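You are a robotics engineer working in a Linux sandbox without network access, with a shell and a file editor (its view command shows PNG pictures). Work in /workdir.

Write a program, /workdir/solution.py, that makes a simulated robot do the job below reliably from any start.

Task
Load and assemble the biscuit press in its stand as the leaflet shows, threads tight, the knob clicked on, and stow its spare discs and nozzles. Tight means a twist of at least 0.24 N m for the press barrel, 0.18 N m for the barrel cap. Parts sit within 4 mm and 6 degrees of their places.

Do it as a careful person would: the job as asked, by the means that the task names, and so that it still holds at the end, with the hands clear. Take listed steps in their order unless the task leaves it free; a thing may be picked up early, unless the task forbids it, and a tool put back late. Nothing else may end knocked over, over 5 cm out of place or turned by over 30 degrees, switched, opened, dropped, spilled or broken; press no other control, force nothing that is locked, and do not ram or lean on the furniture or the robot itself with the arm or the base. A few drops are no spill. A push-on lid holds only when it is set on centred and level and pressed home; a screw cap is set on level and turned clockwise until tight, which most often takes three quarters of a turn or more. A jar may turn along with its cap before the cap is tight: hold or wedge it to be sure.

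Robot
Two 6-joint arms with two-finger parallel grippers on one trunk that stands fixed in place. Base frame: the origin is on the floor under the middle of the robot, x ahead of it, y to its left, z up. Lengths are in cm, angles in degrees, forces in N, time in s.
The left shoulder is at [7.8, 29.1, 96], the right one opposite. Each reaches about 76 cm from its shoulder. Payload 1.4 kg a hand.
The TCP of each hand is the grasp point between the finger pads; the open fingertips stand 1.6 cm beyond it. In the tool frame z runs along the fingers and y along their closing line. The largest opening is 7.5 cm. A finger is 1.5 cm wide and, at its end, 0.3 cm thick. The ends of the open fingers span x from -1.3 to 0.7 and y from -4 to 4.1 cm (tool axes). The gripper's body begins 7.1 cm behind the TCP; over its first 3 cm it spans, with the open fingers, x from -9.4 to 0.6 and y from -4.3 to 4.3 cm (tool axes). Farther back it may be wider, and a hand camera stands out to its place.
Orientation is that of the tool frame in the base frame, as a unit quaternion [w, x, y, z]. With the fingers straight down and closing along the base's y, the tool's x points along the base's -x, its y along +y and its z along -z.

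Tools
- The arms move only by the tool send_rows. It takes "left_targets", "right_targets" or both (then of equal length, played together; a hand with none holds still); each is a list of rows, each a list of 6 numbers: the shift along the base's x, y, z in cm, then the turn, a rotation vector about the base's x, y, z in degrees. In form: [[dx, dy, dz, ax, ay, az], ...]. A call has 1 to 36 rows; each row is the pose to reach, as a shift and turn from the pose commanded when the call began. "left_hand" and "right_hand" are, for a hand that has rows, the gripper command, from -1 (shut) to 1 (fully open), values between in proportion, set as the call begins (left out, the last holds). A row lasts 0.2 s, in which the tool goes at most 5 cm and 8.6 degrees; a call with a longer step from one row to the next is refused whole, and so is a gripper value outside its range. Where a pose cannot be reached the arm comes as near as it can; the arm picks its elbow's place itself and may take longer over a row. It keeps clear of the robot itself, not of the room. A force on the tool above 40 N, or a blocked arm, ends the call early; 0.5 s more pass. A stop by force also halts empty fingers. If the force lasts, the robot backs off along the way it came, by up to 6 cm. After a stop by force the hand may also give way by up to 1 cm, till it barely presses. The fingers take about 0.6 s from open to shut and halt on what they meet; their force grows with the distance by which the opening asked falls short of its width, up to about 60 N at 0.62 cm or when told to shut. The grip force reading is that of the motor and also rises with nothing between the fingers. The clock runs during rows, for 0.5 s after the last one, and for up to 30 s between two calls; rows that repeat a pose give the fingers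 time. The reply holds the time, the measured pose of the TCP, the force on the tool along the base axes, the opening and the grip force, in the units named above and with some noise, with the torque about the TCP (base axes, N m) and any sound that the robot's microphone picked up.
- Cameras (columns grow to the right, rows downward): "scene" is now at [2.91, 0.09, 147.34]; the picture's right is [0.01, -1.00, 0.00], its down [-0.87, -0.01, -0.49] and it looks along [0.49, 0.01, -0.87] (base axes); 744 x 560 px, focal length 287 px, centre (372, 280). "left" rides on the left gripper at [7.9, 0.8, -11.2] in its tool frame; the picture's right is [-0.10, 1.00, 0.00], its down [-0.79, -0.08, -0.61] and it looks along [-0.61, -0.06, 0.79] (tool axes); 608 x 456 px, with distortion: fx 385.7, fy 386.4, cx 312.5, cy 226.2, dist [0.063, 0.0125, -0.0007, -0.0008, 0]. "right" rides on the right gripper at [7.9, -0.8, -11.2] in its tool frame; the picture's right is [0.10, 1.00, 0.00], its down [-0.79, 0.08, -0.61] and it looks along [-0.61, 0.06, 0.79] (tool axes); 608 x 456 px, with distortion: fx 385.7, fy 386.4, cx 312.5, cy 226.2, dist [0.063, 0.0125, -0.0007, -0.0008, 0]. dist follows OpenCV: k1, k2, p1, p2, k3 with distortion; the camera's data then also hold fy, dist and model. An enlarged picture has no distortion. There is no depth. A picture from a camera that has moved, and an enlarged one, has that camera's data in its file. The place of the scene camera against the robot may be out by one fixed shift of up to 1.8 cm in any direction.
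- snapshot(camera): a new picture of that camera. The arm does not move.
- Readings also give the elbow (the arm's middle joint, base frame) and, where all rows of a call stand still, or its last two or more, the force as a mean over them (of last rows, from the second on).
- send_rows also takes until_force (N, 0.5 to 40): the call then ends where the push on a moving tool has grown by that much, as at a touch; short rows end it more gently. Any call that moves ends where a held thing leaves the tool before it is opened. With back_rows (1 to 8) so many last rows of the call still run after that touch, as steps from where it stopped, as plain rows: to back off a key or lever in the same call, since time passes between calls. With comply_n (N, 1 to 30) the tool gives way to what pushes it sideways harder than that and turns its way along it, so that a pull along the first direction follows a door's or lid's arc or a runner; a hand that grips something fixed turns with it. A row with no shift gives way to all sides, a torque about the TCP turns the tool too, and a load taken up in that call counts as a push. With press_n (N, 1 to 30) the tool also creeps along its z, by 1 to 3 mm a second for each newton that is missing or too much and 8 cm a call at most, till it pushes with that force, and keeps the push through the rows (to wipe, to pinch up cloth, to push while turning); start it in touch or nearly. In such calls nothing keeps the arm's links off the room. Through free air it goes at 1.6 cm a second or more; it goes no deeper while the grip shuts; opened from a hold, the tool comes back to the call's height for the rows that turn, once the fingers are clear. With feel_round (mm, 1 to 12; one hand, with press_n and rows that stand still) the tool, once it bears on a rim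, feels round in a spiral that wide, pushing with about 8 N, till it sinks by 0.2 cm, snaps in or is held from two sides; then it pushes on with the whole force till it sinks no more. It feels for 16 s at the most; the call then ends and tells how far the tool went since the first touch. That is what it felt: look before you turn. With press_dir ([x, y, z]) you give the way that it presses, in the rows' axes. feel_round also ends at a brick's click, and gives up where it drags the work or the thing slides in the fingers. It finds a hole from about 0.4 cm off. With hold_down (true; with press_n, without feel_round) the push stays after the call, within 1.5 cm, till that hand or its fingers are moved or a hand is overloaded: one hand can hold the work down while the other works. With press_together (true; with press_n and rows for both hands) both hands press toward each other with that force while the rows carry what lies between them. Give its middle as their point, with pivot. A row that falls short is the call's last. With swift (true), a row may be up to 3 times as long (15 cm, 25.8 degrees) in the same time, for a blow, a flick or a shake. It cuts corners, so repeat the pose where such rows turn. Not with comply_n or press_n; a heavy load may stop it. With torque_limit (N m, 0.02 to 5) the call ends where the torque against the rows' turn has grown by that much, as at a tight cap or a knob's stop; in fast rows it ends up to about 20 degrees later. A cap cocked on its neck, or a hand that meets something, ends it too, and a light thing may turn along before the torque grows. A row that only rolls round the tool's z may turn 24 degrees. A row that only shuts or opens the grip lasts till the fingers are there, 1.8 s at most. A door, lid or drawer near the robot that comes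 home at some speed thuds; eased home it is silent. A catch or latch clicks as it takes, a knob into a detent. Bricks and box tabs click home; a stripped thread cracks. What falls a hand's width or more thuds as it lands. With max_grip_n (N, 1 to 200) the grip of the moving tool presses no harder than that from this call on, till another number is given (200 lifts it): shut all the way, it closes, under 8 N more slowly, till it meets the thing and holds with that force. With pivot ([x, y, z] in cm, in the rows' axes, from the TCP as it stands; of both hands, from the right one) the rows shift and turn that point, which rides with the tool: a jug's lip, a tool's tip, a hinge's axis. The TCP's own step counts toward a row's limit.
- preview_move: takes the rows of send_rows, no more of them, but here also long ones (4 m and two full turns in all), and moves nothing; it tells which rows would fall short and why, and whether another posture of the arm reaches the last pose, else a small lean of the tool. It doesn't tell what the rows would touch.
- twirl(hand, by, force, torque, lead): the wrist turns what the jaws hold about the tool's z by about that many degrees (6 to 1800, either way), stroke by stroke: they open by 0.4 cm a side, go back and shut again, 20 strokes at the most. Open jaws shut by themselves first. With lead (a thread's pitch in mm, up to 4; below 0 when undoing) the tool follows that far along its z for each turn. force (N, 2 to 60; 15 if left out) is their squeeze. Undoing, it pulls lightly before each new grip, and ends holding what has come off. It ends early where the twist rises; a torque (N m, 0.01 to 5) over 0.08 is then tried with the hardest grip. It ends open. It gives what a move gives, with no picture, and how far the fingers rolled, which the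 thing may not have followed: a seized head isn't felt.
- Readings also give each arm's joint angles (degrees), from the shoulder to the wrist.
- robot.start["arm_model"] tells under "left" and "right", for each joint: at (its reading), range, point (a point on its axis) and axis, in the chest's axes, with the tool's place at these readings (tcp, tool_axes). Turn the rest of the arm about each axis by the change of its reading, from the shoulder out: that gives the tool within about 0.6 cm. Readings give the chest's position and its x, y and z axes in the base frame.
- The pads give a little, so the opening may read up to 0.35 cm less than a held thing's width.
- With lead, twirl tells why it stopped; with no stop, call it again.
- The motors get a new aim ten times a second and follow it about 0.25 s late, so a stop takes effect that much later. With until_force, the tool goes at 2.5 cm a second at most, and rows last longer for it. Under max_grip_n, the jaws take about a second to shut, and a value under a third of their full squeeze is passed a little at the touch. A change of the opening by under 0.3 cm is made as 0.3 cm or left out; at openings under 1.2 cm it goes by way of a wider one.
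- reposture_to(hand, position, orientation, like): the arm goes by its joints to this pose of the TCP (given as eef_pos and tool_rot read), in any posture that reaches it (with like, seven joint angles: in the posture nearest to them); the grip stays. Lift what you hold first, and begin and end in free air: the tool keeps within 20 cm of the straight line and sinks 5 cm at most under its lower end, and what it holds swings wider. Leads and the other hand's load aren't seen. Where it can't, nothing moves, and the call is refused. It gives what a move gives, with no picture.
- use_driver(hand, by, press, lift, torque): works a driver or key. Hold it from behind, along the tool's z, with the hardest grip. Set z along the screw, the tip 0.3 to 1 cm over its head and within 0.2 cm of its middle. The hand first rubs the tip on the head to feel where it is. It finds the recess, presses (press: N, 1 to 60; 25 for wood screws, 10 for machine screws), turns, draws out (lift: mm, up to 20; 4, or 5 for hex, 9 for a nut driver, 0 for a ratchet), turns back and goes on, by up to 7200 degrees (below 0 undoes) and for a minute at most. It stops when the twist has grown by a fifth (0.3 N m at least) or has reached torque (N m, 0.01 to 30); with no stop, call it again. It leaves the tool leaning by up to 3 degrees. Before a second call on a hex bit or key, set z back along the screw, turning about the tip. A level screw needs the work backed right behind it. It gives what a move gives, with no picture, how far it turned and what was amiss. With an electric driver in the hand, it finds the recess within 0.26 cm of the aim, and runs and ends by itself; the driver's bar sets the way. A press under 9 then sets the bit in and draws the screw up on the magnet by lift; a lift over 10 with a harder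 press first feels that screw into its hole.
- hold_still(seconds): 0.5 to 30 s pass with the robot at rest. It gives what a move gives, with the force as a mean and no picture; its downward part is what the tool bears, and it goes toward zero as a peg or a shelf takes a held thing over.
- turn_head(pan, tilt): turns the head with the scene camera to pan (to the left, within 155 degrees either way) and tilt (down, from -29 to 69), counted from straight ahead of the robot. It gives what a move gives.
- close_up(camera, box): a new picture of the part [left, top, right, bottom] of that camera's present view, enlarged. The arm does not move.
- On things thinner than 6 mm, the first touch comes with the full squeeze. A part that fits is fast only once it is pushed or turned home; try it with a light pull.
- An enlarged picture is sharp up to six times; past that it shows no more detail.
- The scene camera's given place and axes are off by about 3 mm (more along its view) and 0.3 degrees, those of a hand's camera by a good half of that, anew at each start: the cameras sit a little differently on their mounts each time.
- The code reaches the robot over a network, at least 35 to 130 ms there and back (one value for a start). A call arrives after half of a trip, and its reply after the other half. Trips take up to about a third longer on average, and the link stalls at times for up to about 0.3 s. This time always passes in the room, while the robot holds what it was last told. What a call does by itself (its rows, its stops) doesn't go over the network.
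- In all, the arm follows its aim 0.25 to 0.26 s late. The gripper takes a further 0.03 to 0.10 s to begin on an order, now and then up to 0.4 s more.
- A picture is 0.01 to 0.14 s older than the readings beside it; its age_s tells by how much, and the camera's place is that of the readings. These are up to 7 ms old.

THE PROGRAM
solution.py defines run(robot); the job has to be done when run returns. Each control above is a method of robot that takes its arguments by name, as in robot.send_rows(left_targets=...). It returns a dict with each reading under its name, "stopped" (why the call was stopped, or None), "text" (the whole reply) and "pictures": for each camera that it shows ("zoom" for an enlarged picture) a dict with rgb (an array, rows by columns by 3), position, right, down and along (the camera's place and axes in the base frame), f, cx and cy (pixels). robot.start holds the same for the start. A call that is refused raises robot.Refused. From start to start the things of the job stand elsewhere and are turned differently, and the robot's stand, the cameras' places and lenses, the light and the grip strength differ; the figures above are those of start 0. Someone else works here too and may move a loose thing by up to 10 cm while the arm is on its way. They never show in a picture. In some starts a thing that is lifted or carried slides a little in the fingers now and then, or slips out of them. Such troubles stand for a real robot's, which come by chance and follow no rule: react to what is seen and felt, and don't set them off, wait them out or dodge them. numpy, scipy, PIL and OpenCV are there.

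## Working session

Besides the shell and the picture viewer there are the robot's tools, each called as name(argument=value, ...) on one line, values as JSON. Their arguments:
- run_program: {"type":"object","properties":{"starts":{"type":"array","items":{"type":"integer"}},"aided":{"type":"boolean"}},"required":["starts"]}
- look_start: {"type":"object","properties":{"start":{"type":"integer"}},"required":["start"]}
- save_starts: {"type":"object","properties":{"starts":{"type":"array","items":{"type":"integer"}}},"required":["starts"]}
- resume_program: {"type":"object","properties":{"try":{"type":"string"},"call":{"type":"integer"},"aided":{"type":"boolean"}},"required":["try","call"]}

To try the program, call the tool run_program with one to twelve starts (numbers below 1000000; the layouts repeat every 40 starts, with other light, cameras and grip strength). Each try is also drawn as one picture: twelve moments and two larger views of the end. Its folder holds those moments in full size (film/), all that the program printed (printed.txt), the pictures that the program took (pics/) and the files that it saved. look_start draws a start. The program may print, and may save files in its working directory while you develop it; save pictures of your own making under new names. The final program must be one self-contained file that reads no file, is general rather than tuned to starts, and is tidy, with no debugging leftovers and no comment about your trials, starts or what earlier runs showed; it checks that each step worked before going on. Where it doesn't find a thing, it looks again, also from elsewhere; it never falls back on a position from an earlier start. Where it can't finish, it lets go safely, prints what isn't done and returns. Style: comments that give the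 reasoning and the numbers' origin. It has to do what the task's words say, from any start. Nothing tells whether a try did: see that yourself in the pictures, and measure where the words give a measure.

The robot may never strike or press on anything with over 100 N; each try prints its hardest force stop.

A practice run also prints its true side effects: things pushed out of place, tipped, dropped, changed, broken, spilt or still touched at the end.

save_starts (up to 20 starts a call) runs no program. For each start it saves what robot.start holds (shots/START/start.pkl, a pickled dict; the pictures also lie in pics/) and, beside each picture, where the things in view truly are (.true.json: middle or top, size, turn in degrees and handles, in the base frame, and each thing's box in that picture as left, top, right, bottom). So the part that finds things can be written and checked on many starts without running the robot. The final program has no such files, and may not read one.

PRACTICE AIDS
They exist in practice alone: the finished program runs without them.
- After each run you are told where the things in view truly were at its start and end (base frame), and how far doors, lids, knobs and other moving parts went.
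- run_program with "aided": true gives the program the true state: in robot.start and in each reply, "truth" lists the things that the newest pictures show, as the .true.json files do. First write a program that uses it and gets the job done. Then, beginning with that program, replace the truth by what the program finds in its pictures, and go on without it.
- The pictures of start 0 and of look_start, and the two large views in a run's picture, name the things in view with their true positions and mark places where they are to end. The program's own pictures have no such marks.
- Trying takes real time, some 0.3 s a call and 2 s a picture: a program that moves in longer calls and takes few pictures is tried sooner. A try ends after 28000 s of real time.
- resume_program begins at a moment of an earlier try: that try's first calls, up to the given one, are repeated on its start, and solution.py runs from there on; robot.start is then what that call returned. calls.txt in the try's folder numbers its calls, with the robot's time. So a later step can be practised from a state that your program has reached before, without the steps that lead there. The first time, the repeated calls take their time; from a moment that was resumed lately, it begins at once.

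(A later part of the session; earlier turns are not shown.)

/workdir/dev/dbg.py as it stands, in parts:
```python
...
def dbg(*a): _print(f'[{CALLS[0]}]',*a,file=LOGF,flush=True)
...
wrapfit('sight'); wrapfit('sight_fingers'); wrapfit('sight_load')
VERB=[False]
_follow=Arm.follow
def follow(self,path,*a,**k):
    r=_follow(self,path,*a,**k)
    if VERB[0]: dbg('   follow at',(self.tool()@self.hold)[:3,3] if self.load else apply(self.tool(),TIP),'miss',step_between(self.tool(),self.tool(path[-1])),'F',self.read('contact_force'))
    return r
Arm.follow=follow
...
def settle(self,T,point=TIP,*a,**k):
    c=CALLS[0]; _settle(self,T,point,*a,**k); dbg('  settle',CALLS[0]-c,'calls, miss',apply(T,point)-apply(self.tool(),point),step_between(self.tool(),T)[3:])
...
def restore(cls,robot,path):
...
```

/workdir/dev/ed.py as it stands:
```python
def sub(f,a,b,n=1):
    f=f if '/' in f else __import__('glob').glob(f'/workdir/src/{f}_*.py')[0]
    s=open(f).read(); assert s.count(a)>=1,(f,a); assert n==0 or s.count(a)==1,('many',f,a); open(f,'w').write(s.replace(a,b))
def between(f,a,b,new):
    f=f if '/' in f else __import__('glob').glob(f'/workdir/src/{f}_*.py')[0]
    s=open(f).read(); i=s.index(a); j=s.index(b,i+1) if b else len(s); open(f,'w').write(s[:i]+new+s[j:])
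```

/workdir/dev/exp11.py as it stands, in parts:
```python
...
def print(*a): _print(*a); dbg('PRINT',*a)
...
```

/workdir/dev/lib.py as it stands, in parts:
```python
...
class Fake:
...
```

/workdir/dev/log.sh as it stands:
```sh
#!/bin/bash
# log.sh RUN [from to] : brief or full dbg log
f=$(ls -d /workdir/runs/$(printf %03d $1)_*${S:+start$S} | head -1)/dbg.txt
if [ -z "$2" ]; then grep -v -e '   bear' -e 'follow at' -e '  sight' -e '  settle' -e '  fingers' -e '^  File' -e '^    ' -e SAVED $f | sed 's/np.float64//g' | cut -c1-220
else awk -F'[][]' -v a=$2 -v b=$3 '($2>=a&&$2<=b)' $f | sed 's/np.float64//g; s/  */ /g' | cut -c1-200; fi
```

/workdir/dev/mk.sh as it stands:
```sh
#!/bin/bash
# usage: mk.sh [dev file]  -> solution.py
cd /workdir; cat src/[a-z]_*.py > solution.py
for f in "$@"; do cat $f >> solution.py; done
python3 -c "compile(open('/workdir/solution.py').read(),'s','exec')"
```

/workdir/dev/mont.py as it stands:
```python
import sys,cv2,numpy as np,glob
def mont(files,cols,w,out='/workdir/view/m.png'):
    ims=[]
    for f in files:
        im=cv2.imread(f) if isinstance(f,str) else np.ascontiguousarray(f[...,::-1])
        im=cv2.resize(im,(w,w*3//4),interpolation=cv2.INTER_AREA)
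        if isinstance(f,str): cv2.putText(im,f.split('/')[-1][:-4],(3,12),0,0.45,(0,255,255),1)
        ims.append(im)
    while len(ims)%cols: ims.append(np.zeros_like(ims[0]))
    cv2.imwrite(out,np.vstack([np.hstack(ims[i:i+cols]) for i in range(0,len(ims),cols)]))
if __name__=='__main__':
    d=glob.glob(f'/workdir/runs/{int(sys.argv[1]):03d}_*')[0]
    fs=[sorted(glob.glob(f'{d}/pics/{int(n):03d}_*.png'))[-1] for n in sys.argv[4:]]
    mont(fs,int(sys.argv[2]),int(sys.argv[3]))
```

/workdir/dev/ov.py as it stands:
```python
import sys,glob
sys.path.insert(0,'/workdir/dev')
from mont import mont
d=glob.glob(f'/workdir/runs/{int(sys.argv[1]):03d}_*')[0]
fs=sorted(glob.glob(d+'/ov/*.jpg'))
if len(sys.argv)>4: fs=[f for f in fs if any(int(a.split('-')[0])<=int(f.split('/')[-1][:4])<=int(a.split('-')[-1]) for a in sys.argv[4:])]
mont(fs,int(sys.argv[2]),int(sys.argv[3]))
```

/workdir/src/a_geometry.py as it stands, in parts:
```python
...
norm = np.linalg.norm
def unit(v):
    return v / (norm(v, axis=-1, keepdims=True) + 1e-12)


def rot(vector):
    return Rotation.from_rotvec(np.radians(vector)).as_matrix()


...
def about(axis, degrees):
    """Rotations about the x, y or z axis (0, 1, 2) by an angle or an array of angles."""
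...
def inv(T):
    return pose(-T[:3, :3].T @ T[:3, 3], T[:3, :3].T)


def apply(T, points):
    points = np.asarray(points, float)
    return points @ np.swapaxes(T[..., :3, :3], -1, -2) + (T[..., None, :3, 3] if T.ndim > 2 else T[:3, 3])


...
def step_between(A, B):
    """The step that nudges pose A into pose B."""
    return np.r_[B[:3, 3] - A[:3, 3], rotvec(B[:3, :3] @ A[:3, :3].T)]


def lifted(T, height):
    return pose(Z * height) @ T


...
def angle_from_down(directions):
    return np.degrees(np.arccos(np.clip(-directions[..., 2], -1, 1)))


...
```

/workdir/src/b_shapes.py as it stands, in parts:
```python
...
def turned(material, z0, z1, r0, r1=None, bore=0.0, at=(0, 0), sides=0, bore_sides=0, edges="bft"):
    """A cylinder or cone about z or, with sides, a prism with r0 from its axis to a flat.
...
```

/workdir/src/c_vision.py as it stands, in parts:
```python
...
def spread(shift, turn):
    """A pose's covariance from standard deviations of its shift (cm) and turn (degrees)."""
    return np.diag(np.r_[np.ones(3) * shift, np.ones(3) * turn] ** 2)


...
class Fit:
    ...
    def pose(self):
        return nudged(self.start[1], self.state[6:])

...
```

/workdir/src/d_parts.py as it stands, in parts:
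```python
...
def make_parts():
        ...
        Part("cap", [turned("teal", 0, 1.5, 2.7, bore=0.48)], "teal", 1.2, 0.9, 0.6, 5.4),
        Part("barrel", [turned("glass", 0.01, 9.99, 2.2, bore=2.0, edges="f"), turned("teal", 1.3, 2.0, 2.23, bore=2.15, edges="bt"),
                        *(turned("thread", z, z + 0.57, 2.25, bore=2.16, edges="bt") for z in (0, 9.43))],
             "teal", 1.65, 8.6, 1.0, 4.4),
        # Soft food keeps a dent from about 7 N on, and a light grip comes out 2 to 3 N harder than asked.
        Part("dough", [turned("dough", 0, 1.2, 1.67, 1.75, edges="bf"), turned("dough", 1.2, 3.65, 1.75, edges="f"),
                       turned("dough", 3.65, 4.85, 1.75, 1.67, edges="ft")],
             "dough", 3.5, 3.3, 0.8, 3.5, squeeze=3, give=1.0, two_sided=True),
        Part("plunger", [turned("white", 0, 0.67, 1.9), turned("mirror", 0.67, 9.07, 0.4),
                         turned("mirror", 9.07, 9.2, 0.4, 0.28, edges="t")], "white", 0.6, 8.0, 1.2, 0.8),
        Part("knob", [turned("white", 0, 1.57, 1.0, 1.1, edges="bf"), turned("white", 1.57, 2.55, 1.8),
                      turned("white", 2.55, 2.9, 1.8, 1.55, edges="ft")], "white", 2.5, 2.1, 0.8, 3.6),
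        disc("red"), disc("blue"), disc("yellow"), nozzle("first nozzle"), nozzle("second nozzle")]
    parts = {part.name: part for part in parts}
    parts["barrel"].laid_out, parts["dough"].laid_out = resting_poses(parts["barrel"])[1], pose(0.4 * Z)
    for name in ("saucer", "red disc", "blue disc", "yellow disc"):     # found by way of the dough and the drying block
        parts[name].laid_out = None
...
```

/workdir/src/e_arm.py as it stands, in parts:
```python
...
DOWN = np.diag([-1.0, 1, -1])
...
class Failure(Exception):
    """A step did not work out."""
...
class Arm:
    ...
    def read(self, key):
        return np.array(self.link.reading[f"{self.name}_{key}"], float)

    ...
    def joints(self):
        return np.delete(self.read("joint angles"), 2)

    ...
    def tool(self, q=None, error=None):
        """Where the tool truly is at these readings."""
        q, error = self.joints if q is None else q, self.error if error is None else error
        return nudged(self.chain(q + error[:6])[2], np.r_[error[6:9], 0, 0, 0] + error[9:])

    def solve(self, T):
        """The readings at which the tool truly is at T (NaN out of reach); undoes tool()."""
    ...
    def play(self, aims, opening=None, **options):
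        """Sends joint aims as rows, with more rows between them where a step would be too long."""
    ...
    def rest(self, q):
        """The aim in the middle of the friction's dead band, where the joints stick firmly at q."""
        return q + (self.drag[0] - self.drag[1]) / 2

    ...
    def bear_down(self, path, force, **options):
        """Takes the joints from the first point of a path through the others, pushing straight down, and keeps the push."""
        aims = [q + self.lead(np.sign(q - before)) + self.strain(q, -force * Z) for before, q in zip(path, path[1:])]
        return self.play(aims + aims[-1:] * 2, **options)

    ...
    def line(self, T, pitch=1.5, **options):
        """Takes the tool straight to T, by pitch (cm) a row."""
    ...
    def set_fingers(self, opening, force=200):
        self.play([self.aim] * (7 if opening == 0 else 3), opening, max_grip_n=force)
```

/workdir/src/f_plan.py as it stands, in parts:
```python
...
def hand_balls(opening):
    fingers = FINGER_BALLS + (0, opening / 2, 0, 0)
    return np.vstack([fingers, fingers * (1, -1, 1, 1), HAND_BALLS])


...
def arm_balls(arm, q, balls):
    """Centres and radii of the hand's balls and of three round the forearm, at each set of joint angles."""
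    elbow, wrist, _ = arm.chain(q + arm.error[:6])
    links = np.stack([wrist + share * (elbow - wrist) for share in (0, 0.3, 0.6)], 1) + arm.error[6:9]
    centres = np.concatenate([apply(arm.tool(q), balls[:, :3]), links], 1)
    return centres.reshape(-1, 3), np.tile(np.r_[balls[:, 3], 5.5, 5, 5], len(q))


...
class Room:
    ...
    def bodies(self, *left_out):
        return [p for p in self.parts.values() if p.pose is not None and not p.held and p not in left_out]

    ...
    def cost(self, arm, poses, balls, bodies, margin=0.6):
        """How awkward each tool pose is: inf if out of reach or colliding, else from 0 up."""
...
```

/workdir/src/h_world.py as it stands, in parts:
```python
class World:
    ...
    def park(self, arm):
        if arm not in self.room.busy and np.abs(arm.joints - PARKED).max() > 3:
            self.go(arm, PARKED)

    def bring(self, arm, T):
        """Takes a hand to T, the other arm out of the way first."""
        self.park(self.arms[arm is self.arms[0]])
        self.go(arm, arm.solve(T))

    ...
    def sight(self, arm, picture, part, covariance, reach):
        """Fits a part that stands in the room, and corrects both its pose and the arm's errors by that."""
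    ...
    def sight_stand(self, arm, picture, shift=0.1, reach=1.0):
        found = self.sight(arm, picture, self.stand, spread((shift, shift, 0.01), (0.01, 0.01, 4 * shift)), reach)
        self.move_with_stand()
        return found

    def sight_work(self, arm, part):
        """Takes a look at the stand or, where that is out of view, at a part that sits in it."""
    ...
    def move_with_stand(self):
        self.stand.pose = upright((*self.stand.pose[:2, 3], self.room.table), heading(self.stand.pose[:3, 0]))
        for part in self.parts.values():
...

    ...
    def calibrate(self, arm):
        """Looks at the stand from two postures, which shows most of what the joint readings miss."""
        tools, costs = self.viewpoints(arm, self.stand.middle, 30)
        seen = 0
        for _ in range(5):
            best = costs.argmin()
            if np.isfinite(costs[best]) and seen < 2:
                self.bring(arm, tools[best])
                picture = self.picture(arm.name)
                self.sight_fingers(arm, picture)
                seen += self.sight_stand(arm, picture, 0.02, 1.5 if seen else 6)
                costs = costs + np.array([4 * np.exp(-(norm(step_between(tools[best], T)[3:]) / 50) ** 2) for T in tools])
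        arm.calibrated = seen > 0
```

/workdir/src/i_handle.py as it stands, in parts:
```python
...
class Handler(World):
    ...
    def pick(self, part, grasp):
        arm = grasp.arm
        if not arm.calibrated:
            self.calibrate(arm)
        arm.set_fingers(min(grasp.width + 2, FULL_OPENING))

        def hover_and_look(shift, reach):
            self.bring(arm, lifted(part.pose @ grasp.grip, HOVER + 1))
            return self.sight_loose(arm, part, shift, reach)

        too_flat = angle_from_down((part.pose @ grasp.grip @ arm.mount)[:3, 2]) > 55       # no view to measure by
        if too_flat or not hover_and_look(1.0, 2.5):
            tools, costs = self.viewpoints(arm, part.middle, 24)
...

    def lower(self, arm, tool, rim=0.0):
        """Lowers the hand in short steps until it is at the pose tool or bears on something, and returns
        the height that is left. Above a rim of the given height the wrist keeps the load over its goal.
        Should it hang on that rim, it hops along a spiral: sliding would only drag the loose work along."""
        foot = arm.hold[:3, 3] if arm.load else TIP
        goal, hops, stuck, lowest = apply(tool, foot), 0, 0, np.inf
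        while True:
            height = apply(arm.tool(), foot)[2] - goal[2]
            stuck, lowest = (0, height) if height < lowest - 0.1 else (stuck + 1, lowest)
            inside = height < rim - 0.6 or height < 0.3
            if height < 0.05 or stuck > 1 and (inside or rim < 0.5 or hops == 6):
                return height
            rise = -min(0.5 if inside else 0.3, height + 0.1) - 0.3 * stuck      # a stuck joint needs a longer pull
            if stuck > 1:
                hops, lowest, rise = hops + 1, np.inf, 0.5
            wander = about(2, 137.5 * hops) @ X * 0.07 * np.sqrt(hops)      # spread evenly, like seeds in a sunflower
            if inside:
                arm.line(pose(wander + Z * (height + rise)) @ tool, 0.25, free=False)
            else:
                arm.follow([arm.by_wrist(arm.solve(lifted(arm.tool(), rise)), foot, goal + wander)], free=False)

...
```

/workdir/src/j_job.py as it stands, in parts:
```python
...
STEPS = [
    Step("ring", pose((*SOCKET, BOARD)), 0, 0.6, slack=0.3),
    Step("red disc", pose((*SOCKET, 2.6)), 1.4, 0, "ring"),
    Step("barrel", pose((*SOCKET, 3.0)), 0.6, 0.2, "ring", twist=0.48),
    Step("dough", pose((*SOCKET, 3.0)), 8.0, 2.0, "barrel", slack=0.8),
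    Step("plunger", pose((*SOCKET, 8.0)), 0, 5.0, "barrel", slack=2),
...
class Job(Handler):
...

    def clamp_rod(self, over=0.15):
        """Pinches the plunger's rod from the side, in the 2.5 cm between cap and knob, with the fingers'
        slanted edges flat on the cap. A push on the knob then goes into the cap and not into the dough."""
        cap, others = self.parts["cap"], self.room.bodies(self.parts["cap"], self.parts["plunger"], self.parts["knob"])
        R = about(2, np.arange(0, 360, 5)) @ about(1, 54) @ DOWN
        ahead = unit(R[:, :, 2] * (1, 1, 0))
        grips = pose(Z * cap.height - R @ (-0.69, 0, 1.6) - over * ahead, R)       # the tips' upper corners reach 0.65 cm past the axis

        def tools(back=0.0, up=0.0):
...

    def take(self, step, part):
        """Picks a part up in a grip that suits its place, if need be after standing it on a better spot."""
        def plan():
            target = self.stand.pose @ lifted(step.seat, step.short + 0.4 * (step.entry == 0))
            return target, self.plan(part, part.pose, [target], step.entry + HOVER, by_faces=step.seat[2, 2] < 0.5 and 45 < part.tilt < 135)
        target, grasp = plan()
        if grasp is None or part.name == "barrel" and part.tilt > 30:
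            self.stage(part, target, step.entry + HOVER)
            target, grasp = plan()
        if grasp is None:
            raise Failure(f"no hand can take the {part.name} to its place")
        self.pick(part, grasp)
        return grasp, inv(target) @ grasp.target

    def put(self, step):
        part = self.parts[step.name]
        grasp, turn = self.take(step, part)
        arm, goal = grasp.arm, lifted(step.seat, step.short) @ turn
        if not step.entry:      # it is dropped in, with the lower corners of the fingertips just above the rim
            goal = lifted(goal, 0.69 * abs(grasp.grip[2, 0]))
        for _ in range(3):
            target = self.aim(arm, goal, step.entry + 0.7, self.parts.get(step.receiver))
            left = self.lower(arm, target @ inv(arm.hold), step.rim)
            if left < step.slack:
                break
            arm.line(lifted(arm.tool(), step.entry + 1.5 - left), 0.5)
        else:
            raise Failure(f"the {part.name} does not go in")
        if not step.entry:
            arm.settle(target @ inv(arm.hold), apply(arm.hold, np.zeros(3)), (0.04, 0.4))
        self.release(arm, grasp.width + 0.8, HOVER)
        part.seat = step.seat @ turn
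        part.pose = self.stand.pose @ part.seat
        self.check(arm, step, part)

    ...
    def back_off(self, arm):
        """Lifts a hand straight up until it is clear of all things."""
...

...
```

resume_program(try="033_start1", call=378, aided=true)

```text
start 1: the program ran to its end; ended at 1611 s after 512 calls; force stops 0; side effects: none; picture: runs/039_start1/film.png
truly, at the start (base frame, cm): press stand middle [49.5, -2.2, 74.9], turned -102.0 degrees; six-sided end ring middle [32.3, 18.6, 73.8], turned -115.0 degrees; pattern disc middle [39.7, -21.3, 75.4], turned -76.0 degrees; pattern disc middle [43.5, -27.8, 76.4], turned -76.0 degrees; pattern disc middle [39.2, -28.9, 76.4], turned -76.0 degrees; chilled dough roll middle [32.7, 5.4, 75.9], turned 81.0 degrees; plunger middle [48.5, 17.3, 77.6], turned 163.0 degrees; piping nozzle middle [33.2, -9.8, 74.9], turned 10.0 degrees; piping nozzle middle [39.3, -8.5, 74.9], turned 8.0 degrees; press barrel middle [55.5, 27.6, 75.3], turned 158.0 degrees; barrel cap middle [41.2, 34.7, 73.7], turned 164.0 degrees; plunger knob middle [33.1, 28.0, 74.4], turned 79.0 degrees; saucer middle [32.7, 5.4, 73.6], turned 81.0 degrees; drying block middle [40.6, -25.0, 74.4], turned -76.0 degrees; leaflet middle [67.9, -1.0, 86.3], turned -90.0 degrees; pineapple biscuit middle [32.3, 48.6, 74.5], turned -70.0 degrees
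truly, at the end (base frame, cm): press stand middle [49.3, -2.1, 74.9], turned -106.0 degrees; six-sided end ring middle [50.9, 3.5, 76.0], turned -165.0 degrees; pattern disc middle [50.9, 3.5, 75.8], turned -106.0 degrees; pattern disc middle [43.5, -27.8, 76.4], turned -76.0 degrees; pattern disc middle [39.2, -28.9, 76.4], turned -76.0 degrees; chilled dough roll middle [51.1, 3.6, 78.5], turned -45.0 degrees; plunger middle [51.0, 3.5, 85.6], turned 167.0 degrees; piping nozzle middle [33.2, -9.8, 74.9], turned 10.0 degrees; piping nozzle middle [39.3, -8.5, 74.9], turned 8.0 degrees; press barrel middle [50.9, 3.5, 81.0], turned 57.0 degrees; barrel cap middle [50.9, 3.5, 85.8], turned 79.0 degrees; plunger knob middle [51.0, 3.5, 90.6], turned -49.0 degrees; pineapple biscuit middle [32.3, 48.6, 74.5], turned -70.0 degrees; pineapple biscuit middle [32.3, 54.5, 74.5], turned -110.0 degrees; pineapple biscuit middle [38.2, 48.6, 74.5], turned 170.0 degrees; pineapple biscuit middle [32.3, 60.4, 74.5], turned -150.0 degrees
knob: no hand can reach the top of the knob
knob: no hand can reach the top of the knob
knob: no hand can reach the top of the knob
knob: no hand can reach the top of the knob
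knob: no hand can reach the top of the knob
Stopped because the knob could not be put in place. Not done: knob, blue disc, yellow disc, first nozzle, second nozzle.
```

```bash
cd /workdir; dev/log.sh 39 | head -70; dev/log.sh 39 378 430 | grep -v -e "follow at" -e bear -e settle
```

```text
[390] take ('left', (1.9), 'tilt', (30.0)) 0.4s
[428] lower 4.948622830677337 0.2s
[457] lower -0.014473194729461625 0.1s
[461] DONE plunger t=819 lunger[50.8, 3.5, 85.6]y168t0
[476] take ('left', (2.3), 'tilt', (23.0)) 0.4s
[502] lower 0.2967256891177783 0.2s
[506] turning_range ('left', (22.500000000276668), 110.0) 0.0s
[521] stroke (110.0, (0.009999999999999995)) 0.0s
[530] stroke (110.0, (0.024999999999999994)) 0.0s
[537] stroke (110.0, (0.039999999999999994)) 0.0s
[550] TEXT send_rows stopped in row 25 (left hand): the torque grew by the amount asked; the commanded pose is now the measured one ["left joints allow a turn about the tool's z of: [60.0, -30.0]", 'stopped in row 25 (le
[551] stroke (110.0, (0.0)) 0.0s
[564] stroke (110.0, (0.0)) 0.0s
[577] TEXT send_rows stopped in row 22 (left hand): the torque grew by the amount asked; the commanded pose is now the measured one ["left joints allow a turn about the tool's z of: [70.0, -160.0]", 'stopped in row 22 (l
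[579] stroke (110.0, (-0.01999999999999999)) 0.0s
[587] stroke (110.0, (-0.009999999999999995)) 0.0s
[596] stroke (110.0, (0.020000000000000004)) 0.0s
[603] stroke (110.0, (-0.03)) 0.0s
[610] TEXT send_rows stopped in row 20 (left hand): the torque grew by the amount asked; the commanded pose is now the measured one ["left joints allow a turn about the tool's z of: [80.0, -150.0]", 'stopped in row 20 (l
[614] stroke ((104.00354482239635), (0.5700000000000001)) 0.0s
[619] DONE cap t=1162 el cap[50.8, 3.5, 85.8]y75t0
[642] take ('left', (1.9), 'tilt', (30.0)) 0.5s
[671] lower 0.02442535432962245 0.0s
[704] lower 0.49679116265656376 0.0s
[708] PRINT knob: no hand can reach the top of the knob
[719] look_round {'stand': [50, -1, 76], 'drying': [42, -24, 75], 'saucer': [33, 6, 74], 'blue d': [40, -28, 77], 'yellow': [44, -27, 77], 'first ': [34, -9, 76], 'second': [40, -8, 76]} 0.8s
[719] find None 0.8s
[747] lower -0.4922108019400042 0.0s
[751] PRINT knob: no hand can reach the top of the knob
[762] look_round {'stand': [50, -1, 76], 'drying': [42, -24, 75], 'saucer': [33, 6, 74], 'blue d': [40, -28, 77], 'yellow': [44, -27, 77], 'first ': [34, -9, 76], 'second': [40, -8, 76]} 0.9s
[762] find None 0.9s
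[790] lower -0.5359773048752743 0.0s
[794] PRINT knob: no hand can reach the top of the knob
[805] look_round {'stand': [50, -1, 76], 'drying': [42, -24, 75], 'saucer': [33, 6, 74], 'blue d': [40, -28, 77], 'yellow': [44, -27, 77], 'first ': [34, -9, 76], 'second': [40, -8, 76]} 0.9s
[805] find None 0.9s
[834] lower -0.4263666479035777 0.0s
[838] PRINT knob: no hand can reach the top of the knob
[849] look_round {'stand': [50, -1, 76], 'drying': [42, -24, 75], 'saucer': [33, 6, 74], 'blue d': [40, -28, 77], 'yellow': [44, -27, 77], 'first ': [34, -9, 76], 'second': [40, -8, 76]} 0.8s
[849] find None 0.8s
[877] lower -0.0599963067449778 0.0s
[881] PRINT knob: no hand can reach the top of the knob
[881] PRINT Stopped because the knob could not be put in place. Not done: knob, blue disc, yellow disc, first nozzle, second nozzle.
[888] TIMES {'send_rows': [446.0, 674.0], 'snapshot': [48.0, 36.0], 'close_up': [16.0, 11.0]} cpu 17 wall 764
[379] fingers 2.8 -> 2.84 0.1
[381] sight plunger True sc 0.68 col 0.96 seen 45 cam [ 0.02 0.02 0.09 -0.09 0.04 -0. ] body [-0.38 0.03 -0.01 0.11 -0.05 0.02]
[383] sight plunger True sc 0.84 col 0.96 seen 20 cam [-0.01 0. 0.17 -0.05 0.12 0. ] body [ 0.13 0.02 -0.01 0.03 -0.08 -0.23]
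[386] sight plunger True sc 0.72 col 0.95 seen 39 cam [0.03 0.01 0. 0.04 0.13 0. ] body [-0. -0.07 0. -0.03 -0.14 0.79]
[389] fingers 0 -> 0.68 31.1
[390] take ('left', (1.9), 'tilt', (30.0)) 0.4s
[392] sight stand True sc 0.66 col 0.91 seen 139 cam [-0.02 -0.07 -0.04 -0.49 -0.27 0.02] body [-0. 0.04 -0. 0. 0. -0.16]
[392] sight barrel True sc 0.43 col 0.72 seen 64 cam [ 0.12 -0. 0.07 -0.07 0.25 -0.05] body [-0. 0.01 0.01 0.04 -0.65 0. ]
[392] sight_load plunger True sc 0.72 col 0.93 seen 32 cam [ 0. 0. -0. 0. 0. 0.] body [-0.06 -0.02 0.08 -0.72 -0.62 0.29]
[396] sight stand False sc 0.00 col 0.91 seen 4 cam [0. 0. 0. 0. 0. 0.] body [0. 0. 0. 0. 0. 0.]
[396] sight barrel True sc 0.55 col 0.60 seen 9 cam [ 0.03 -0.15 -0.07 -0.09 -0.01 0. ] body [-0. 0.02 0. -0.1 -0.01 -0. ]
[396] sight_load plunger True sc 0.66 col 0.94 seen 32 cam [-0. 0. 0. -0. -0. 0.] body [ 0.04 -0.03 -0.07 0.36 0.57 -0.12]
[428] lower 4.948622830677337 0.2s
```

```bash
cd /workdir; dev/log.sh 39 396 461 | cut -c1-150 | grep -v "sight_load\|settle" | sed 's/ miss.*F / F /'; dev/log.sh 39 642 710 | grep -v "follow at" | cut -c1-170; python3 dev/ov.py 39 4 450 392-461 644-700
```

```text
[396] sight stand False sc 0.00 col 0.91 seen 4 cam [0. 0. 0. 0. 0. 0.] body [0. 0. 0. 0. 0. 0.]
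[396] sight barrel True sc 0.55 col 0.60 seen 9 cam [ 0.03 -0.15 -0.07 -0.09 -0.01 0. ] body [-0. 0.02 0. -0.1 -0.01 -0. ]
[398] follow at [51.31 4.26 86.94] F [-0.5 1.1 -0.1]
[399] follow at [51.39 4.26 86.78] F [ 1. -0.1 2.1]
[400] follow at [51.44 4.24 86.79] F [ 2. -1.7 0.6]
[401] follow at [51.44 4.24 86.75] F [ 3.3 -2.1 4.9]
[402] follow at [51.42 4.34 87.23] F [ 1.2 -1.1 0.7]
[403] follow at [51.28 4.28 86.94] F [ 1.2 0.4 -0.2]
[404] follow at [51.31 4.21 86.82] F [-0.3 -1.3 0.9]
[405] follow at [51.35 4.28 86.73] F [ 1.1 -0.5 3.7]
[406] follow at [51.46 4.28 86.79] F [0.2 0.8 3.5]
[407] follow at [51.42 4.11 87.26] F [-0.2 0.2 -0.5]
[408] follow at [51.4 4.12 87.11] F [ 1. -0.7 0.9]
[409] follow at [51.36 4.14 86.79] F [ 2.1 -0.5 3.3]
[410] follow at [51.43 4.15 86.76] F [ 0.7 -0.3 1.7]
[411] follow at [51.57 4.13 86.79] F [ 0.7 -0.2 3.3]
[412] follow at [51.4 4.26 87.23] F [-2.3 1. -0.8]
[413] follow at [51.3 4.37 86.75] F [-1. 0.9 1.3]
[414] follow at [51.46 4.28 86.83] F [ 0.7 -1.2 2.3]
[415] follow at [51.5 4.26 86.75] F [ 1.3 -0.5 4.5]
[416] follow at [51.26 4.25 87.1 ] F [-1.7 -0.2 -1.4]
[417] follow at [51.24 4.26 86.99] F [ 3.4 -2.3 0.6]
[418] follow at [51.29 4.23 86.79] F [ 1.3 -1.5 3.2]
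[419] follow at [51.34 4.31 86.74] F [ 2.5 -1.7 3.3]
[420] follow at [51.43 4.21 86.76] F [ 1.5 -0.1 3.7]
[421] follow at [51.36 4.3 86.86] F [-1.5 0.2 -0.8]
[422] follow at [51.55 4.08 86.8 ] F [ 1.9 -1.2 0.3]
[423] follow at [51.54 4.09 86.73] F [-0.4 0.9 3.5]
[424] follow at [51.61 4.05 86.83] F [ 1.9 -0.9 2.9]
[425] follow at [51.61 4.05 86.8 ] F [-0.6 -0.1 2.9]
[426] follow at [51.33 4.45 86.81] F [ 0. -0.7 -1.8]
[427] follow at [51.43 4.39 86.8 ] F [ 2.4 -1.8 2.8]
[428] follow at [51.43 4.39 86.75] F [ 2.5 -2.5 4.6]
[428] lower 4.948622830677337 0.2s
[431] sight stand True sc 0.71 col 0.93 seen 158 cam [-0.03 0.06 -0.08 -0.18 -0.05 0. ] body [ 0.01 -0.01 0. 0. 0. 0.02]
[431] sight barrel True sc 0.46 col 0.74 seen 63 cam [ 0.06 0.01 0.05 -0.04 0.2 0.01] body [ 0.01 -0. 0.01 -0.11 -0.44 0. ]
[438] sight stand False sc 0.00 col 0.80 seen 5 cam [0. 0. 0. 0. 0. 0.] body [0. 0. 0. 0. 0. 0.]
[438] sight barrel True sc 0.54 col 0.60 seen 10 cam [ 0.03 -0.09 -0.03 -0.07 0.01 -0. ] body [-0. 0.01 0. -0.04 -0.04 -0. ]
[441] follow at [51.32 4.17 86.95] F [ 0.2 0.6 -0.4]
[442] follow at [51.37 4.29 86.69] F [-0.5 0.2 0.1]
[443] follow at [51.43 4.31 86.4 ] F [ 0.4 -0.1 -0.5]
[444] follow at [51.43 4.16 86.3 ] F [ 2.1 -0.2 -0.3]
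[445] follow at [51.35 4.25 85.71] F [-0.2 0.3 -0.5]
[446] follow at [51.46 4.22 85.33] F [-1.8 1.5 -0.9]
[447] follow at [51.43 4.3 84.94] F [-0.1 0.2 -0.3]
[448] follow at [51.48 4.22 84.55] F [-2.6 1.6 -0.8]
[449] follow at [51.51 4.2 84.15] F [-1.6 1. -1.1]
[450] follow at [51.36 4.29 83.66] F [-0.7 0.5 0.2]
[451] follow at [51.44 4.24 83.36] F [-1.5 0.4 -1.2]
[452] follow at [51.42 4.24 82.99] F [-0.8 0.3 0.5]
[453] follow at [51.38 4.28 82.46] F [ 1.5 -1.9 -0.4]
[454] follow at [51.48 4.16 82.23] F [-1.9 1.7 -0.3]
[455] follow at [51.42 4.15 82.1 ] F [-3.3 2.1 -0.1]
[456] follow at [51.51 4.25 82.03] F [-1.9 0.3 -0.1]
[457] follow at [51.48 4.22 81.79] F [-0.6 0.9 0.3]
[457] lower -0.014473194729461625 0.1s
[458] fingers 1.6 -> 1.58 0.2
[461] sight stand True sc 0.69 col 0.94 seen 195 cam [ 0.04 0.08 -0.09 -0.39 -0. 0.17] body [-0.03 -0.03 0. 0. -0. -0.11]
[461] sight plunger True sc 0.89 col 0.92 seen 17 cam [-0.02 0. 0.01 0.02 -0.01 0.01] body [ 0.12 -0.09 -0.36 2.44 5.62 0.03]
[461] DONE plunger t=819 lunger[50.8, 3.5, 85.6]y168t0
[461] SAVED plunger
[642] take ('left', (1.9), 'tilt', (30.0)) 0.5s
[644] sight stand True sc 0.72 col 0.95 seen 218 cam [-0.03 0.07 -0.15 -0.25 -0.03 -0.16] body [0.01 0. 0. 0. 0. 0.2 ]
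[644] sight plunger True sc 0.59 col 0.60 seen 8 cam [0.01 0.01 0.01 0.01 0. 0. ] body [-0. -0. -0. 0.05 -0.16 0. ]
[644] sight_load knob False sc 0.18 col 0.66 seen 22 cam [ 0. 0. 0. 0. -0. 0.] body [-0.05 -0. -0.05 -1.1 -1.47 0.57]
[652] settle 7 calls, miss [-0.33 0.27 -0.48] [ 0.75 0.78 -1.29]
[653] sight stand False sc 0.00 col 0.60 seen 0 cam [0. 0. 0. 0. 0. 0.] body [0. 0. 0. 0. 0. 0.]
[653] sight plunger True sc 0.54 col 0.73 seen 13 cam [ 0.02 -0.07 0.15 0.03 -0.02 0. ] body [-0. 0.01 -0.01 -0.56 0.02 0. ]
[653] sight_load knob False sc 0.18 col 0.74 seen 22 cam [-0. -0. 0. 0. -0. -0.] body [-0. 0.1 -0.14 -2.02 -1.72 1.13]
[660] settle 7 calls, miss [-0.04 -0.11 0.09] [ 0.34 -0.12 -1.48]
[661] sight stand False sc 0.00 col 0.60 seen 0 cam [0. 0. 0. 0. 0. 0.] body [0. 0. 0. 0. 0. 0.]
[661] sight plunger True sc 0.52 col 0.74 seen 9 cam [-0.06 -0.03 0.04 -0.03 0.02 -0.01] body [ 0.01 0.02 -0. -0.08 0.23 -0. ]
[661] sight_load knob True sc 0.24 col 0.74 seen 22 cam [ 0. 0. 0. -0. -0. 0.] body [-0.06 -0.01 -0.04 0.61 2.62 -0.08]
[668] settle 7 calls, miss [ 0.04 -0.06 0.01] [ 0.43 -0.29 -1.38]
[671] lower 0.02442535432962245 0.0s
[672] fingers 4.4 -> 4.43 0.0
[675] sight stand True sc 0.75 col 0.93 seen 122 cam [-0.05 0.01 -0.13 -0.19 -0.23 -0.14] body [0.01 0.02 0. 0. 0. 0.13]
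[675] sight knob True sc 0.24 col 0.91 seen 15 cam [-0.01 -0. 0. 0. -0. -0. ] body [ 0.05 0.03 -0.05 3.62 0.31 0.25]
[676] fingers 3 -> 3.02 0.1
[678] sight stand True sc 0.74 col 0.83 seen 73 cam [ 0.04 -0.17 -0.31 0.26 -0.14 0.1 ] body [-0.03 0.04 0. -0. 0. -0.15]
[678] sight cap True sc 0.67 col 0.94 seen 24 cam [ 0.02 0. 0.02 -0.02 0.04 -0.01] body [-0. 0. -0.02 0.08 -0.04 -0. ]
[685] settle 7 calls, miss [-0.11 0.16 0.41] [1.33 0.93 0.04]
[686] sight stand True sc 0.65 col 0.78 seen 45 cam [ 0. -0. -0.05 0.12 0. 0.06] body [ 0.01 -0.05 0. -0. -0. -0.13]
[686] sight cap True sc 0.54 col 0.90 seen 20 cam [ 0.05 0.01 -0.01 -0.01 0.02 -0.02] body [-0.02 -0. 0.01 0.01 0.01 -0. ]
[693] settle 7 calls, miss [-0.19 0.08 0.26] [ 1.28 1.09 -0.12]
[694] fingers 1.5 -> 1.55 0.0
[695] sight stand True sc 0.69 col 0.74 seen 18 cam [-0.02 0. 0.05 -0.06 0. -0.04] body [ 0.02 0.03 -0. -0. 0. 0.07]
[695] sight cap True sc 0.40 col 0.75 seen 11 cam [-0.23 0.25 -0.04 -0.16 -0.17 0.04] body [ 0.1 -0.11 0.02 0.09 0.08 -0. ]
[702] settle 7 calls, miss [-0.07 0.03 0.1 ] [ 0.96 1.03 -0.03]
[704] lower 0.49679116265656376 0.0s
[705] fingers 0 -> 0.65 58.1
[706] fingers 3 -> 2.95 0.1
[708] PRINT knob: no hand can reach the top of the knob
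```

View /workdir/view/m.png

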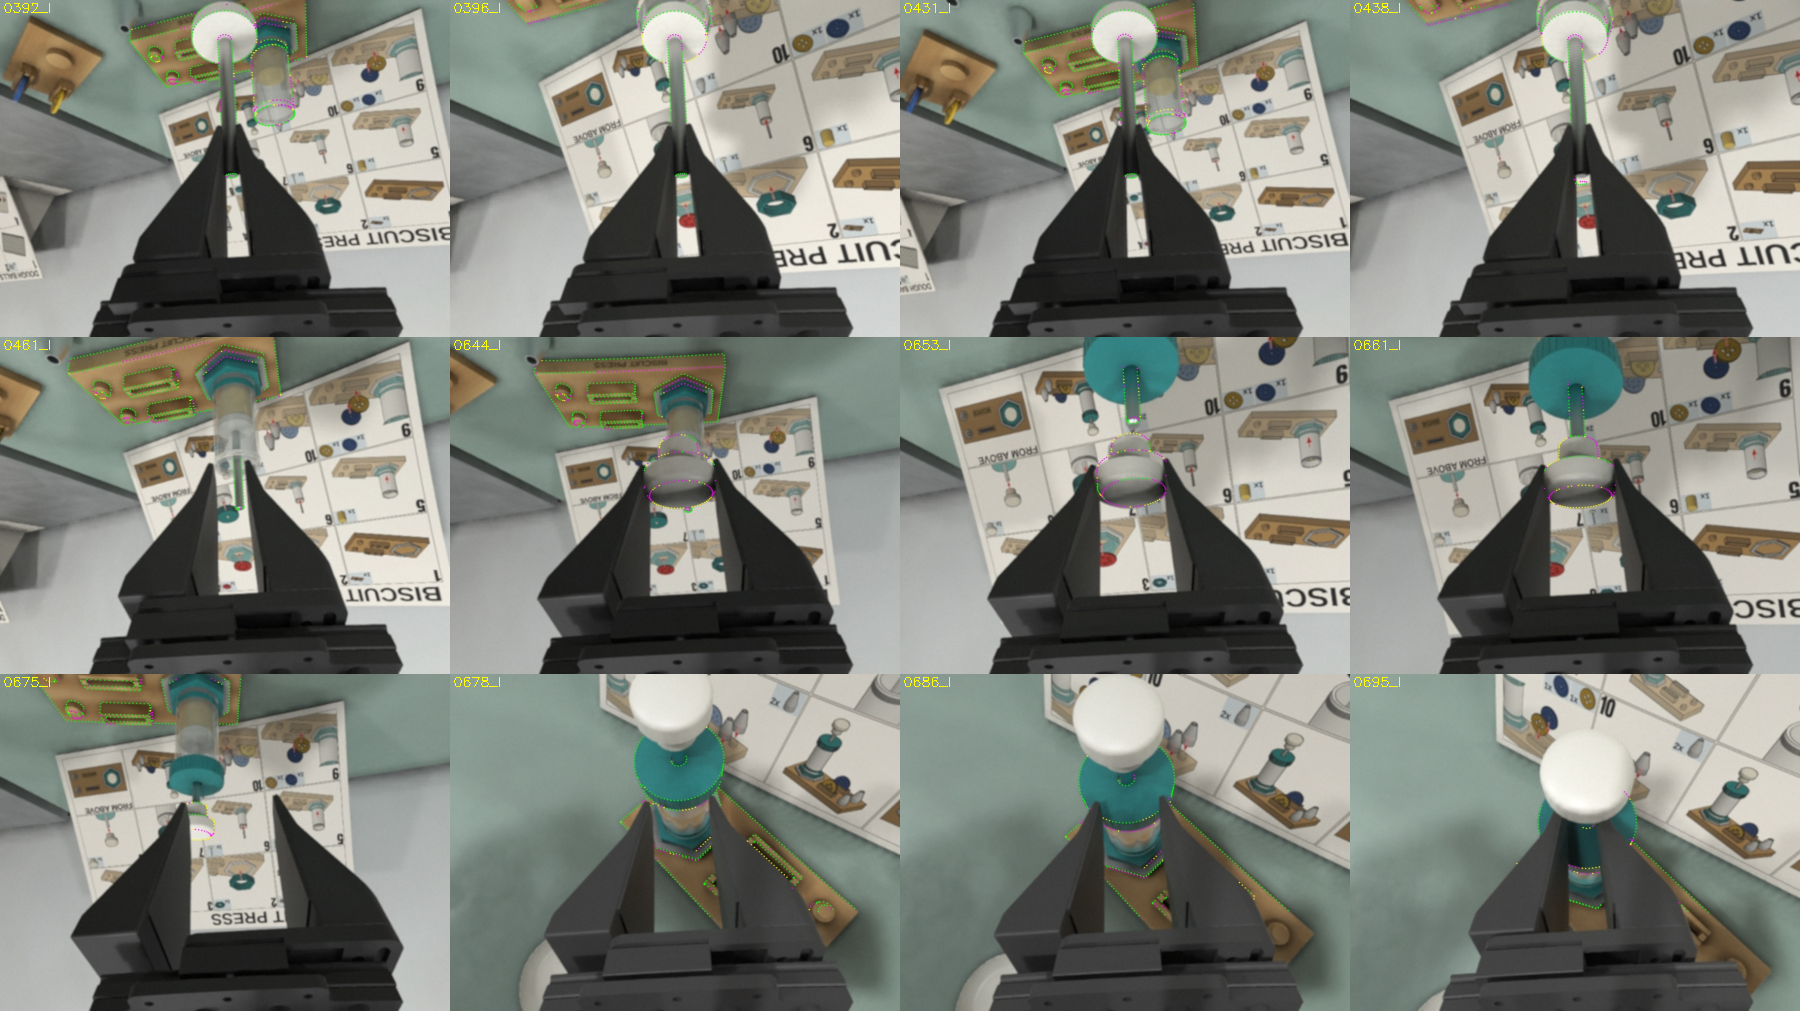

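```bash
cd /workdir; python3 - <<'EOF'
import cv2,numpy as np
rows=[]
for n in ('0396','0438'):
    im=cv2.imread(f'/workdir/runs/039_start1/ov/{n}.png'); o=cv2.imread(f'/workdir/runs/039_start1/ov/{n}_l.jpg')
    a=cv2.resize(im[0:120,230:390],(800,600),interpolation=cv2.INTER_CUBIC); b=cv2.resize(o[0:180,345:585],(800,600),interpolation=cv2.INTER_CUBIC)
    rows.append(np.hstack([a,b]))
cv2.imwrite('/workdir/view/m.png',np.vstack(rows))
EOF
```

```text
(no output)
```

View /workdir/view/m.png

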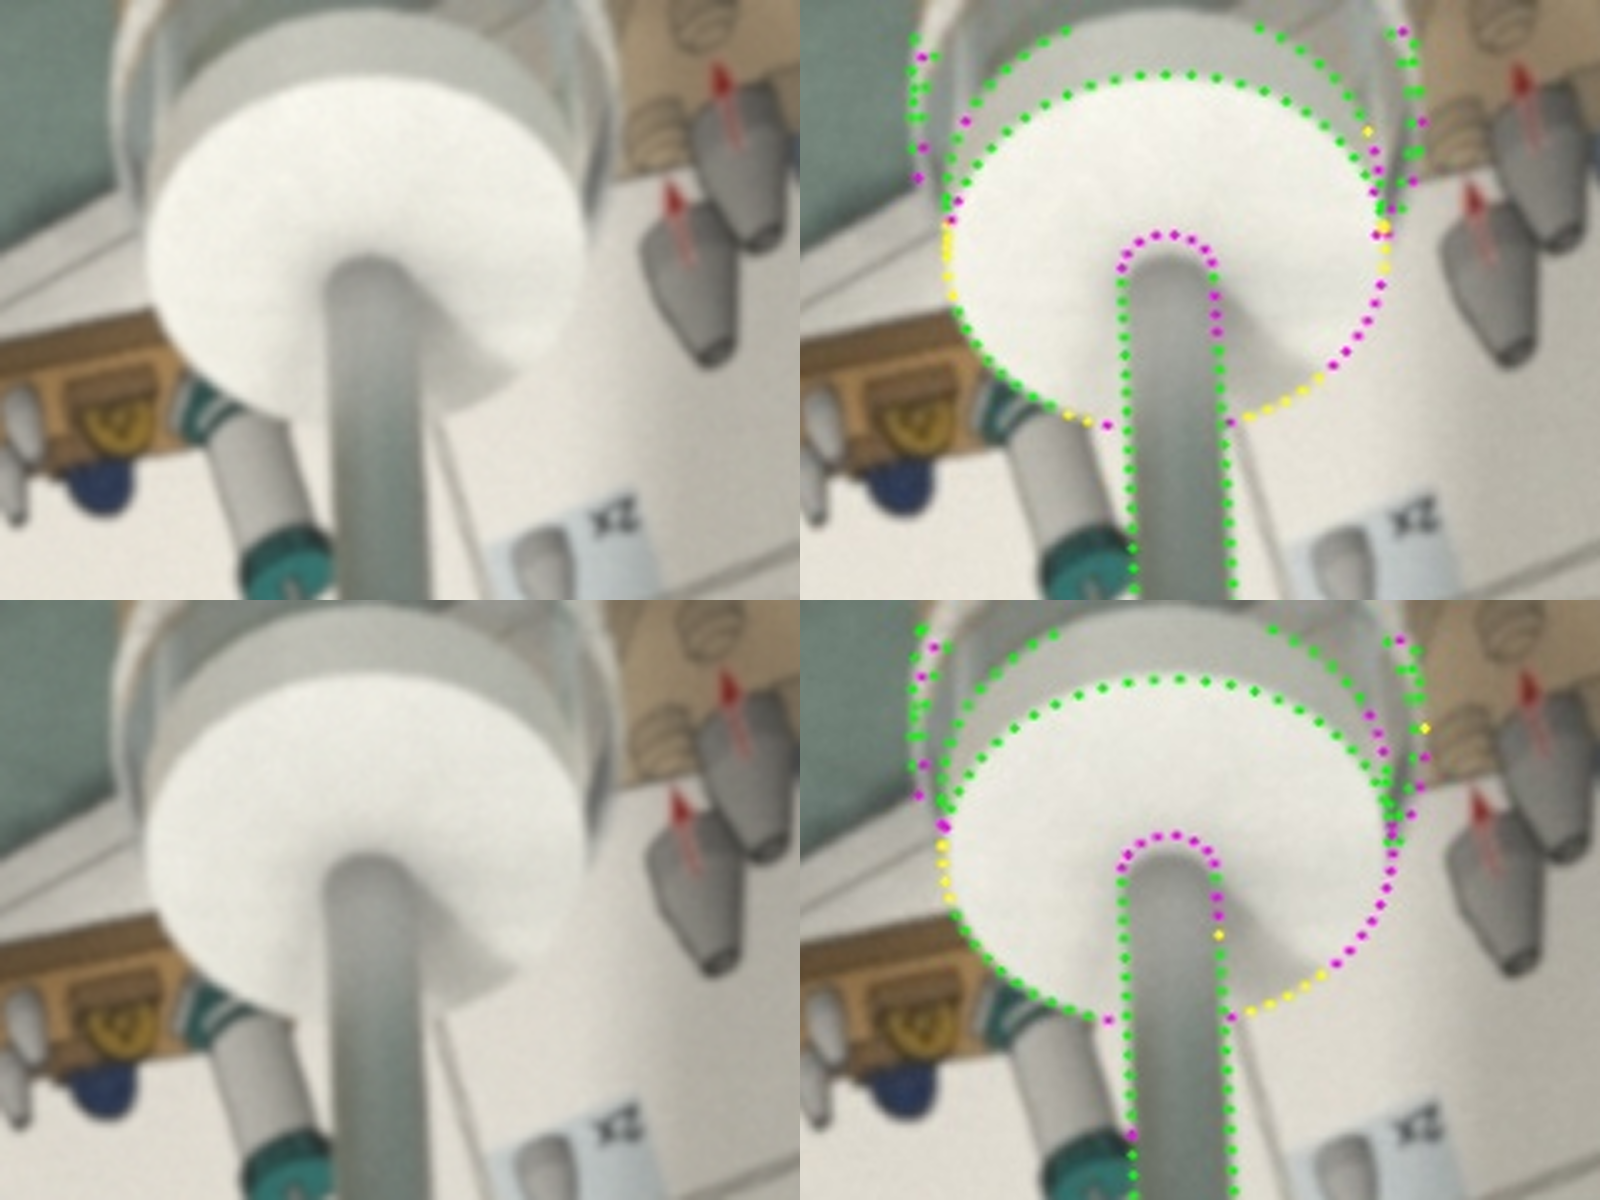

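```bash
cd /workdir; cat > /tmp/e1.py <<'EOF'
exec(open('/workdir/dev/ed.py').read())
sub('d','turned("mirror", 0.67, 9.07, 0.4),','turned("mirror", 0.67, 9.07, 0.4, edges="ft"),')
between('j','    def clamp_rod(self','    def take(self','''    def side_grips(self, back=0.0, up=0.0):
        """Tool poses all round the rod, in the 2.5 cm between cap and knob, with the fingers' slanted edges
        flat on the cap and their upper corners 0.65 cm past the rod's axis; or so far back and up from there."""
        cap, R = self.parts["cap"], about(2, np.arange(0, 360, 5)) @ about(1, 54) @ DOWN
        return pose(cap.pose[:3, 3] + Z * (cap.height + up) - R @ (-0.69, 0, 1.6) - (0.15 + back) * unit(R[:, :, 2] * (1, 1, 0)), R)

    def pushes(self, up):
        """Tool poses, leaning by up to 45 degrees, with the lowest corner of the shut fingertips so far above the knob."""
        knob = self.parts["knob"]
        leans = [(a, b, 0) for a in range(-45, 46, 15) for b in range(-45, 46, 15) if np.hypot(a, b) <= 45]
        R = (about(2, np.arange(0, 360, 15))[:, None] @ rot(leans) @ DOWN).reshape(-1, 3, 3)
        corners = np.array([R @ (x, 0, 1.6) for x in (-0.69, 0.68)])
        return pose(apply(knob.pose, Z * knob.height) + up * Z - corners[corners[..., 2].argmin(0), np.arange(len(R))], R)

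    def share_out(self):
        """Which arm holds the rod with which side grip, and which pushes the knob with which push."""
        room, options = self.room, []
        others = room.bodies(*(self.parts[name] for name in ("cap", "plunger", "knob")))
        for holder, pusher in (self.arms, self.arms[::-1]):
            holds = sum(room.cost(holder, T, hand_balls(3), others, 2) for T in (self.side_grips(), self.side_grips(4, 1.5)))
            for grip in np.flatnonzero(np.isfinite(holds))[::2]:
                room.busy = {holder: arm_balls(holder, holder.solve(self.side_grips()[grip, None]), hand_balls(0.7))}
                costs = sum(room.cost(pusher, self.pushes(up), hand_balls(0), room.bodies(self.parts["knob"]), 4) for up in (0, 3))
                costs += holds[grip] + (angle_from_down(self.pushes(0)[:, :3, 2]) / 25) ** 2
                options.append((costs.min(), holder, grip, pusher, costs.argmin()))
        room.busy = {}
        cost, *choice = min(options, key=lambda option: option[0], default=[np.inf])
        if not np.isfinite(cost):
            raise Failure("the hands cannot both get at the knob")
        return choice

    def clamp_rod(self, arm, grip):
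        """Pinches the rod with the fingers resting on the cap. A push on the knob then goes into the cap, not the dough."""
        arm.set_fingers(3)
        self.bring(arm, self.side_grips(4, 1.5)[grip])
        for opening, back, up in ((3, 2.5, 0.5), (3, 0, 0.4), (1.5, 0, 0.3)):
            arm.set_fingers(opening)
            picture = self.picture(arm.name)
            self.sight_stand(arm, picture)
            self.sight(arm, picture, self.parts["cap"], spread(0.05, 0.3), 0.4)
            arm.settle(self.side_grips(back, up)[grip], tolerance=(0.1, 0.2))
        self.lower(arm, self.side_grips(0, -0.15)[grip])
        arm.set_fingers(0)
        if arm.opening < 0.3:
            raise Failure("the fingers missed the rod")

    def push_knob(self, arm, push):
        """Pushes on the knob with the shut fingertips, harder and harder. Tells whether it was heard to snap on."""
        arm.set_fingers(0, 20)
        self.bring(arm, self.pushes(3)[push])
        self.sight_work(arm, self.parts["knob"])
        arm.settle(self.pushes(1)[push], tolerance=(0.15, 0.3))
        self.lower(arm, self.pushes(-0.3)[push])
        q = arm.joints
        snapped = any("snap" in arm.bear_down([q, q], force)["text"] for force in range(8, 37, 4))
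        arm.play([arm.rest(q)] * 2)
        return snapped

    def click_on(self):
        holder, grip, pusher, push = self.share_out()
        for arm in (pusher, holder):
            self.calibrate(arm)
        try:
            self.clamp_rod(holder, grip)
            self.room.busy[holder] = arm_balls(holder, holder.joints[None], hand_balls(holder.opening))
            snapped = self.push_knob(pusher, push)
        finally:
            self.back_off(pusher)
            self.park(pusher)
            self.room.busy = {}
            if norm(step_between(holder.tool(), self.side_grips()[grip])[:3]) < 4:      # it has to come out sideways
                holder.set_fingers(3)
                holder.line(lifted(holder.tool(), 0.4))
                holder.line(self.side_grips(4, 1.5)[grip], 0.8)
        if not snapped:
            raise Failure("the knob did not snap on")

''')
sub('j','''        if not arm.calibrated:
            self.calibrate(arm)
''','''        self.calibrate(arm)
''')
sub('i','''        if not arm.calibrated:
            self.calibrate(arm)
''','''        self.calibrate(arm)
''')
sub('h','''        """Looks at the stand from two postures, which shows most of what the joint readings miss."""
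''','''        """Once for each arm: looks at the stand from two postures, which shows most of what the joint readings miss."""
        if arm.calibrated:
            return
''')
sub('i','def lower(self, arm, tool, rim=0.0):','def lower(self, arm, tool, rim=0.0, hop=0.07):')
sub('i','X * 0.07 * np.sqrt(hops)','X * hop * np.sqrt(hops)')
sub('j','        for _ in range(3):\n            target = self.aim','        for hop in (0.08, 0.11, 0.14):\n            target = self.aim')
sub('j','left = self.lower(arm, target @ inv(arm.hold), step.rim)','left = self.lower(arm, target @ inv(arm.hold), step.rim, hop)')
sub('/workdir/dev/dbg.py',"'F',self.read('contact_force'))","'F',self.read('contact_force'))\n    if JV[0]: dbg('   J want',path[-1]-q0,'miss',path[-1]-self.joints,'drag',self.drag[0],self.drag[1])")
sub('/workdir/dev/dbg.py',"    r=_follow(self,path,*a,**k)","    q0=self.joints; r=_follow(self,path,*a,**k)")
sub('/workdir/dev/dbg.py',"VERB=[False]","VERB=[False]; JV=[True]")
EOF
python3 /tmp/e1.py; sed -i "s/-e '  fingers'/-e '  fingers' -e ' J want'/" dev/log.sh; dev/mk.sh dev/dbg.py dev/exp11.py; echo '039_*/state_619.pkl' > dev/resume.txt
python3 - <<'EOF'
exec(open('/workdir/dev/lib.py').read())
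import os; os.chdir('/tmp'); exec(open('/workdir/dev/dbg.py').read())
w=restore(Job,Fake(1),'/workdir/runs/039_start1/state_619.pkl'); k=w.parts['knob']; k.seat=STEPS[6].seat; w.move_with_stand()
t=time.time(); h,g,p,u=w.share_out(); print(h.name,g,p.name,angle_from_down(w.pushes(0)[u,:3,2]),time.time()-t)
EOF
```

```text
left 16 right 29.999999999999993 0.032794952392578125
```

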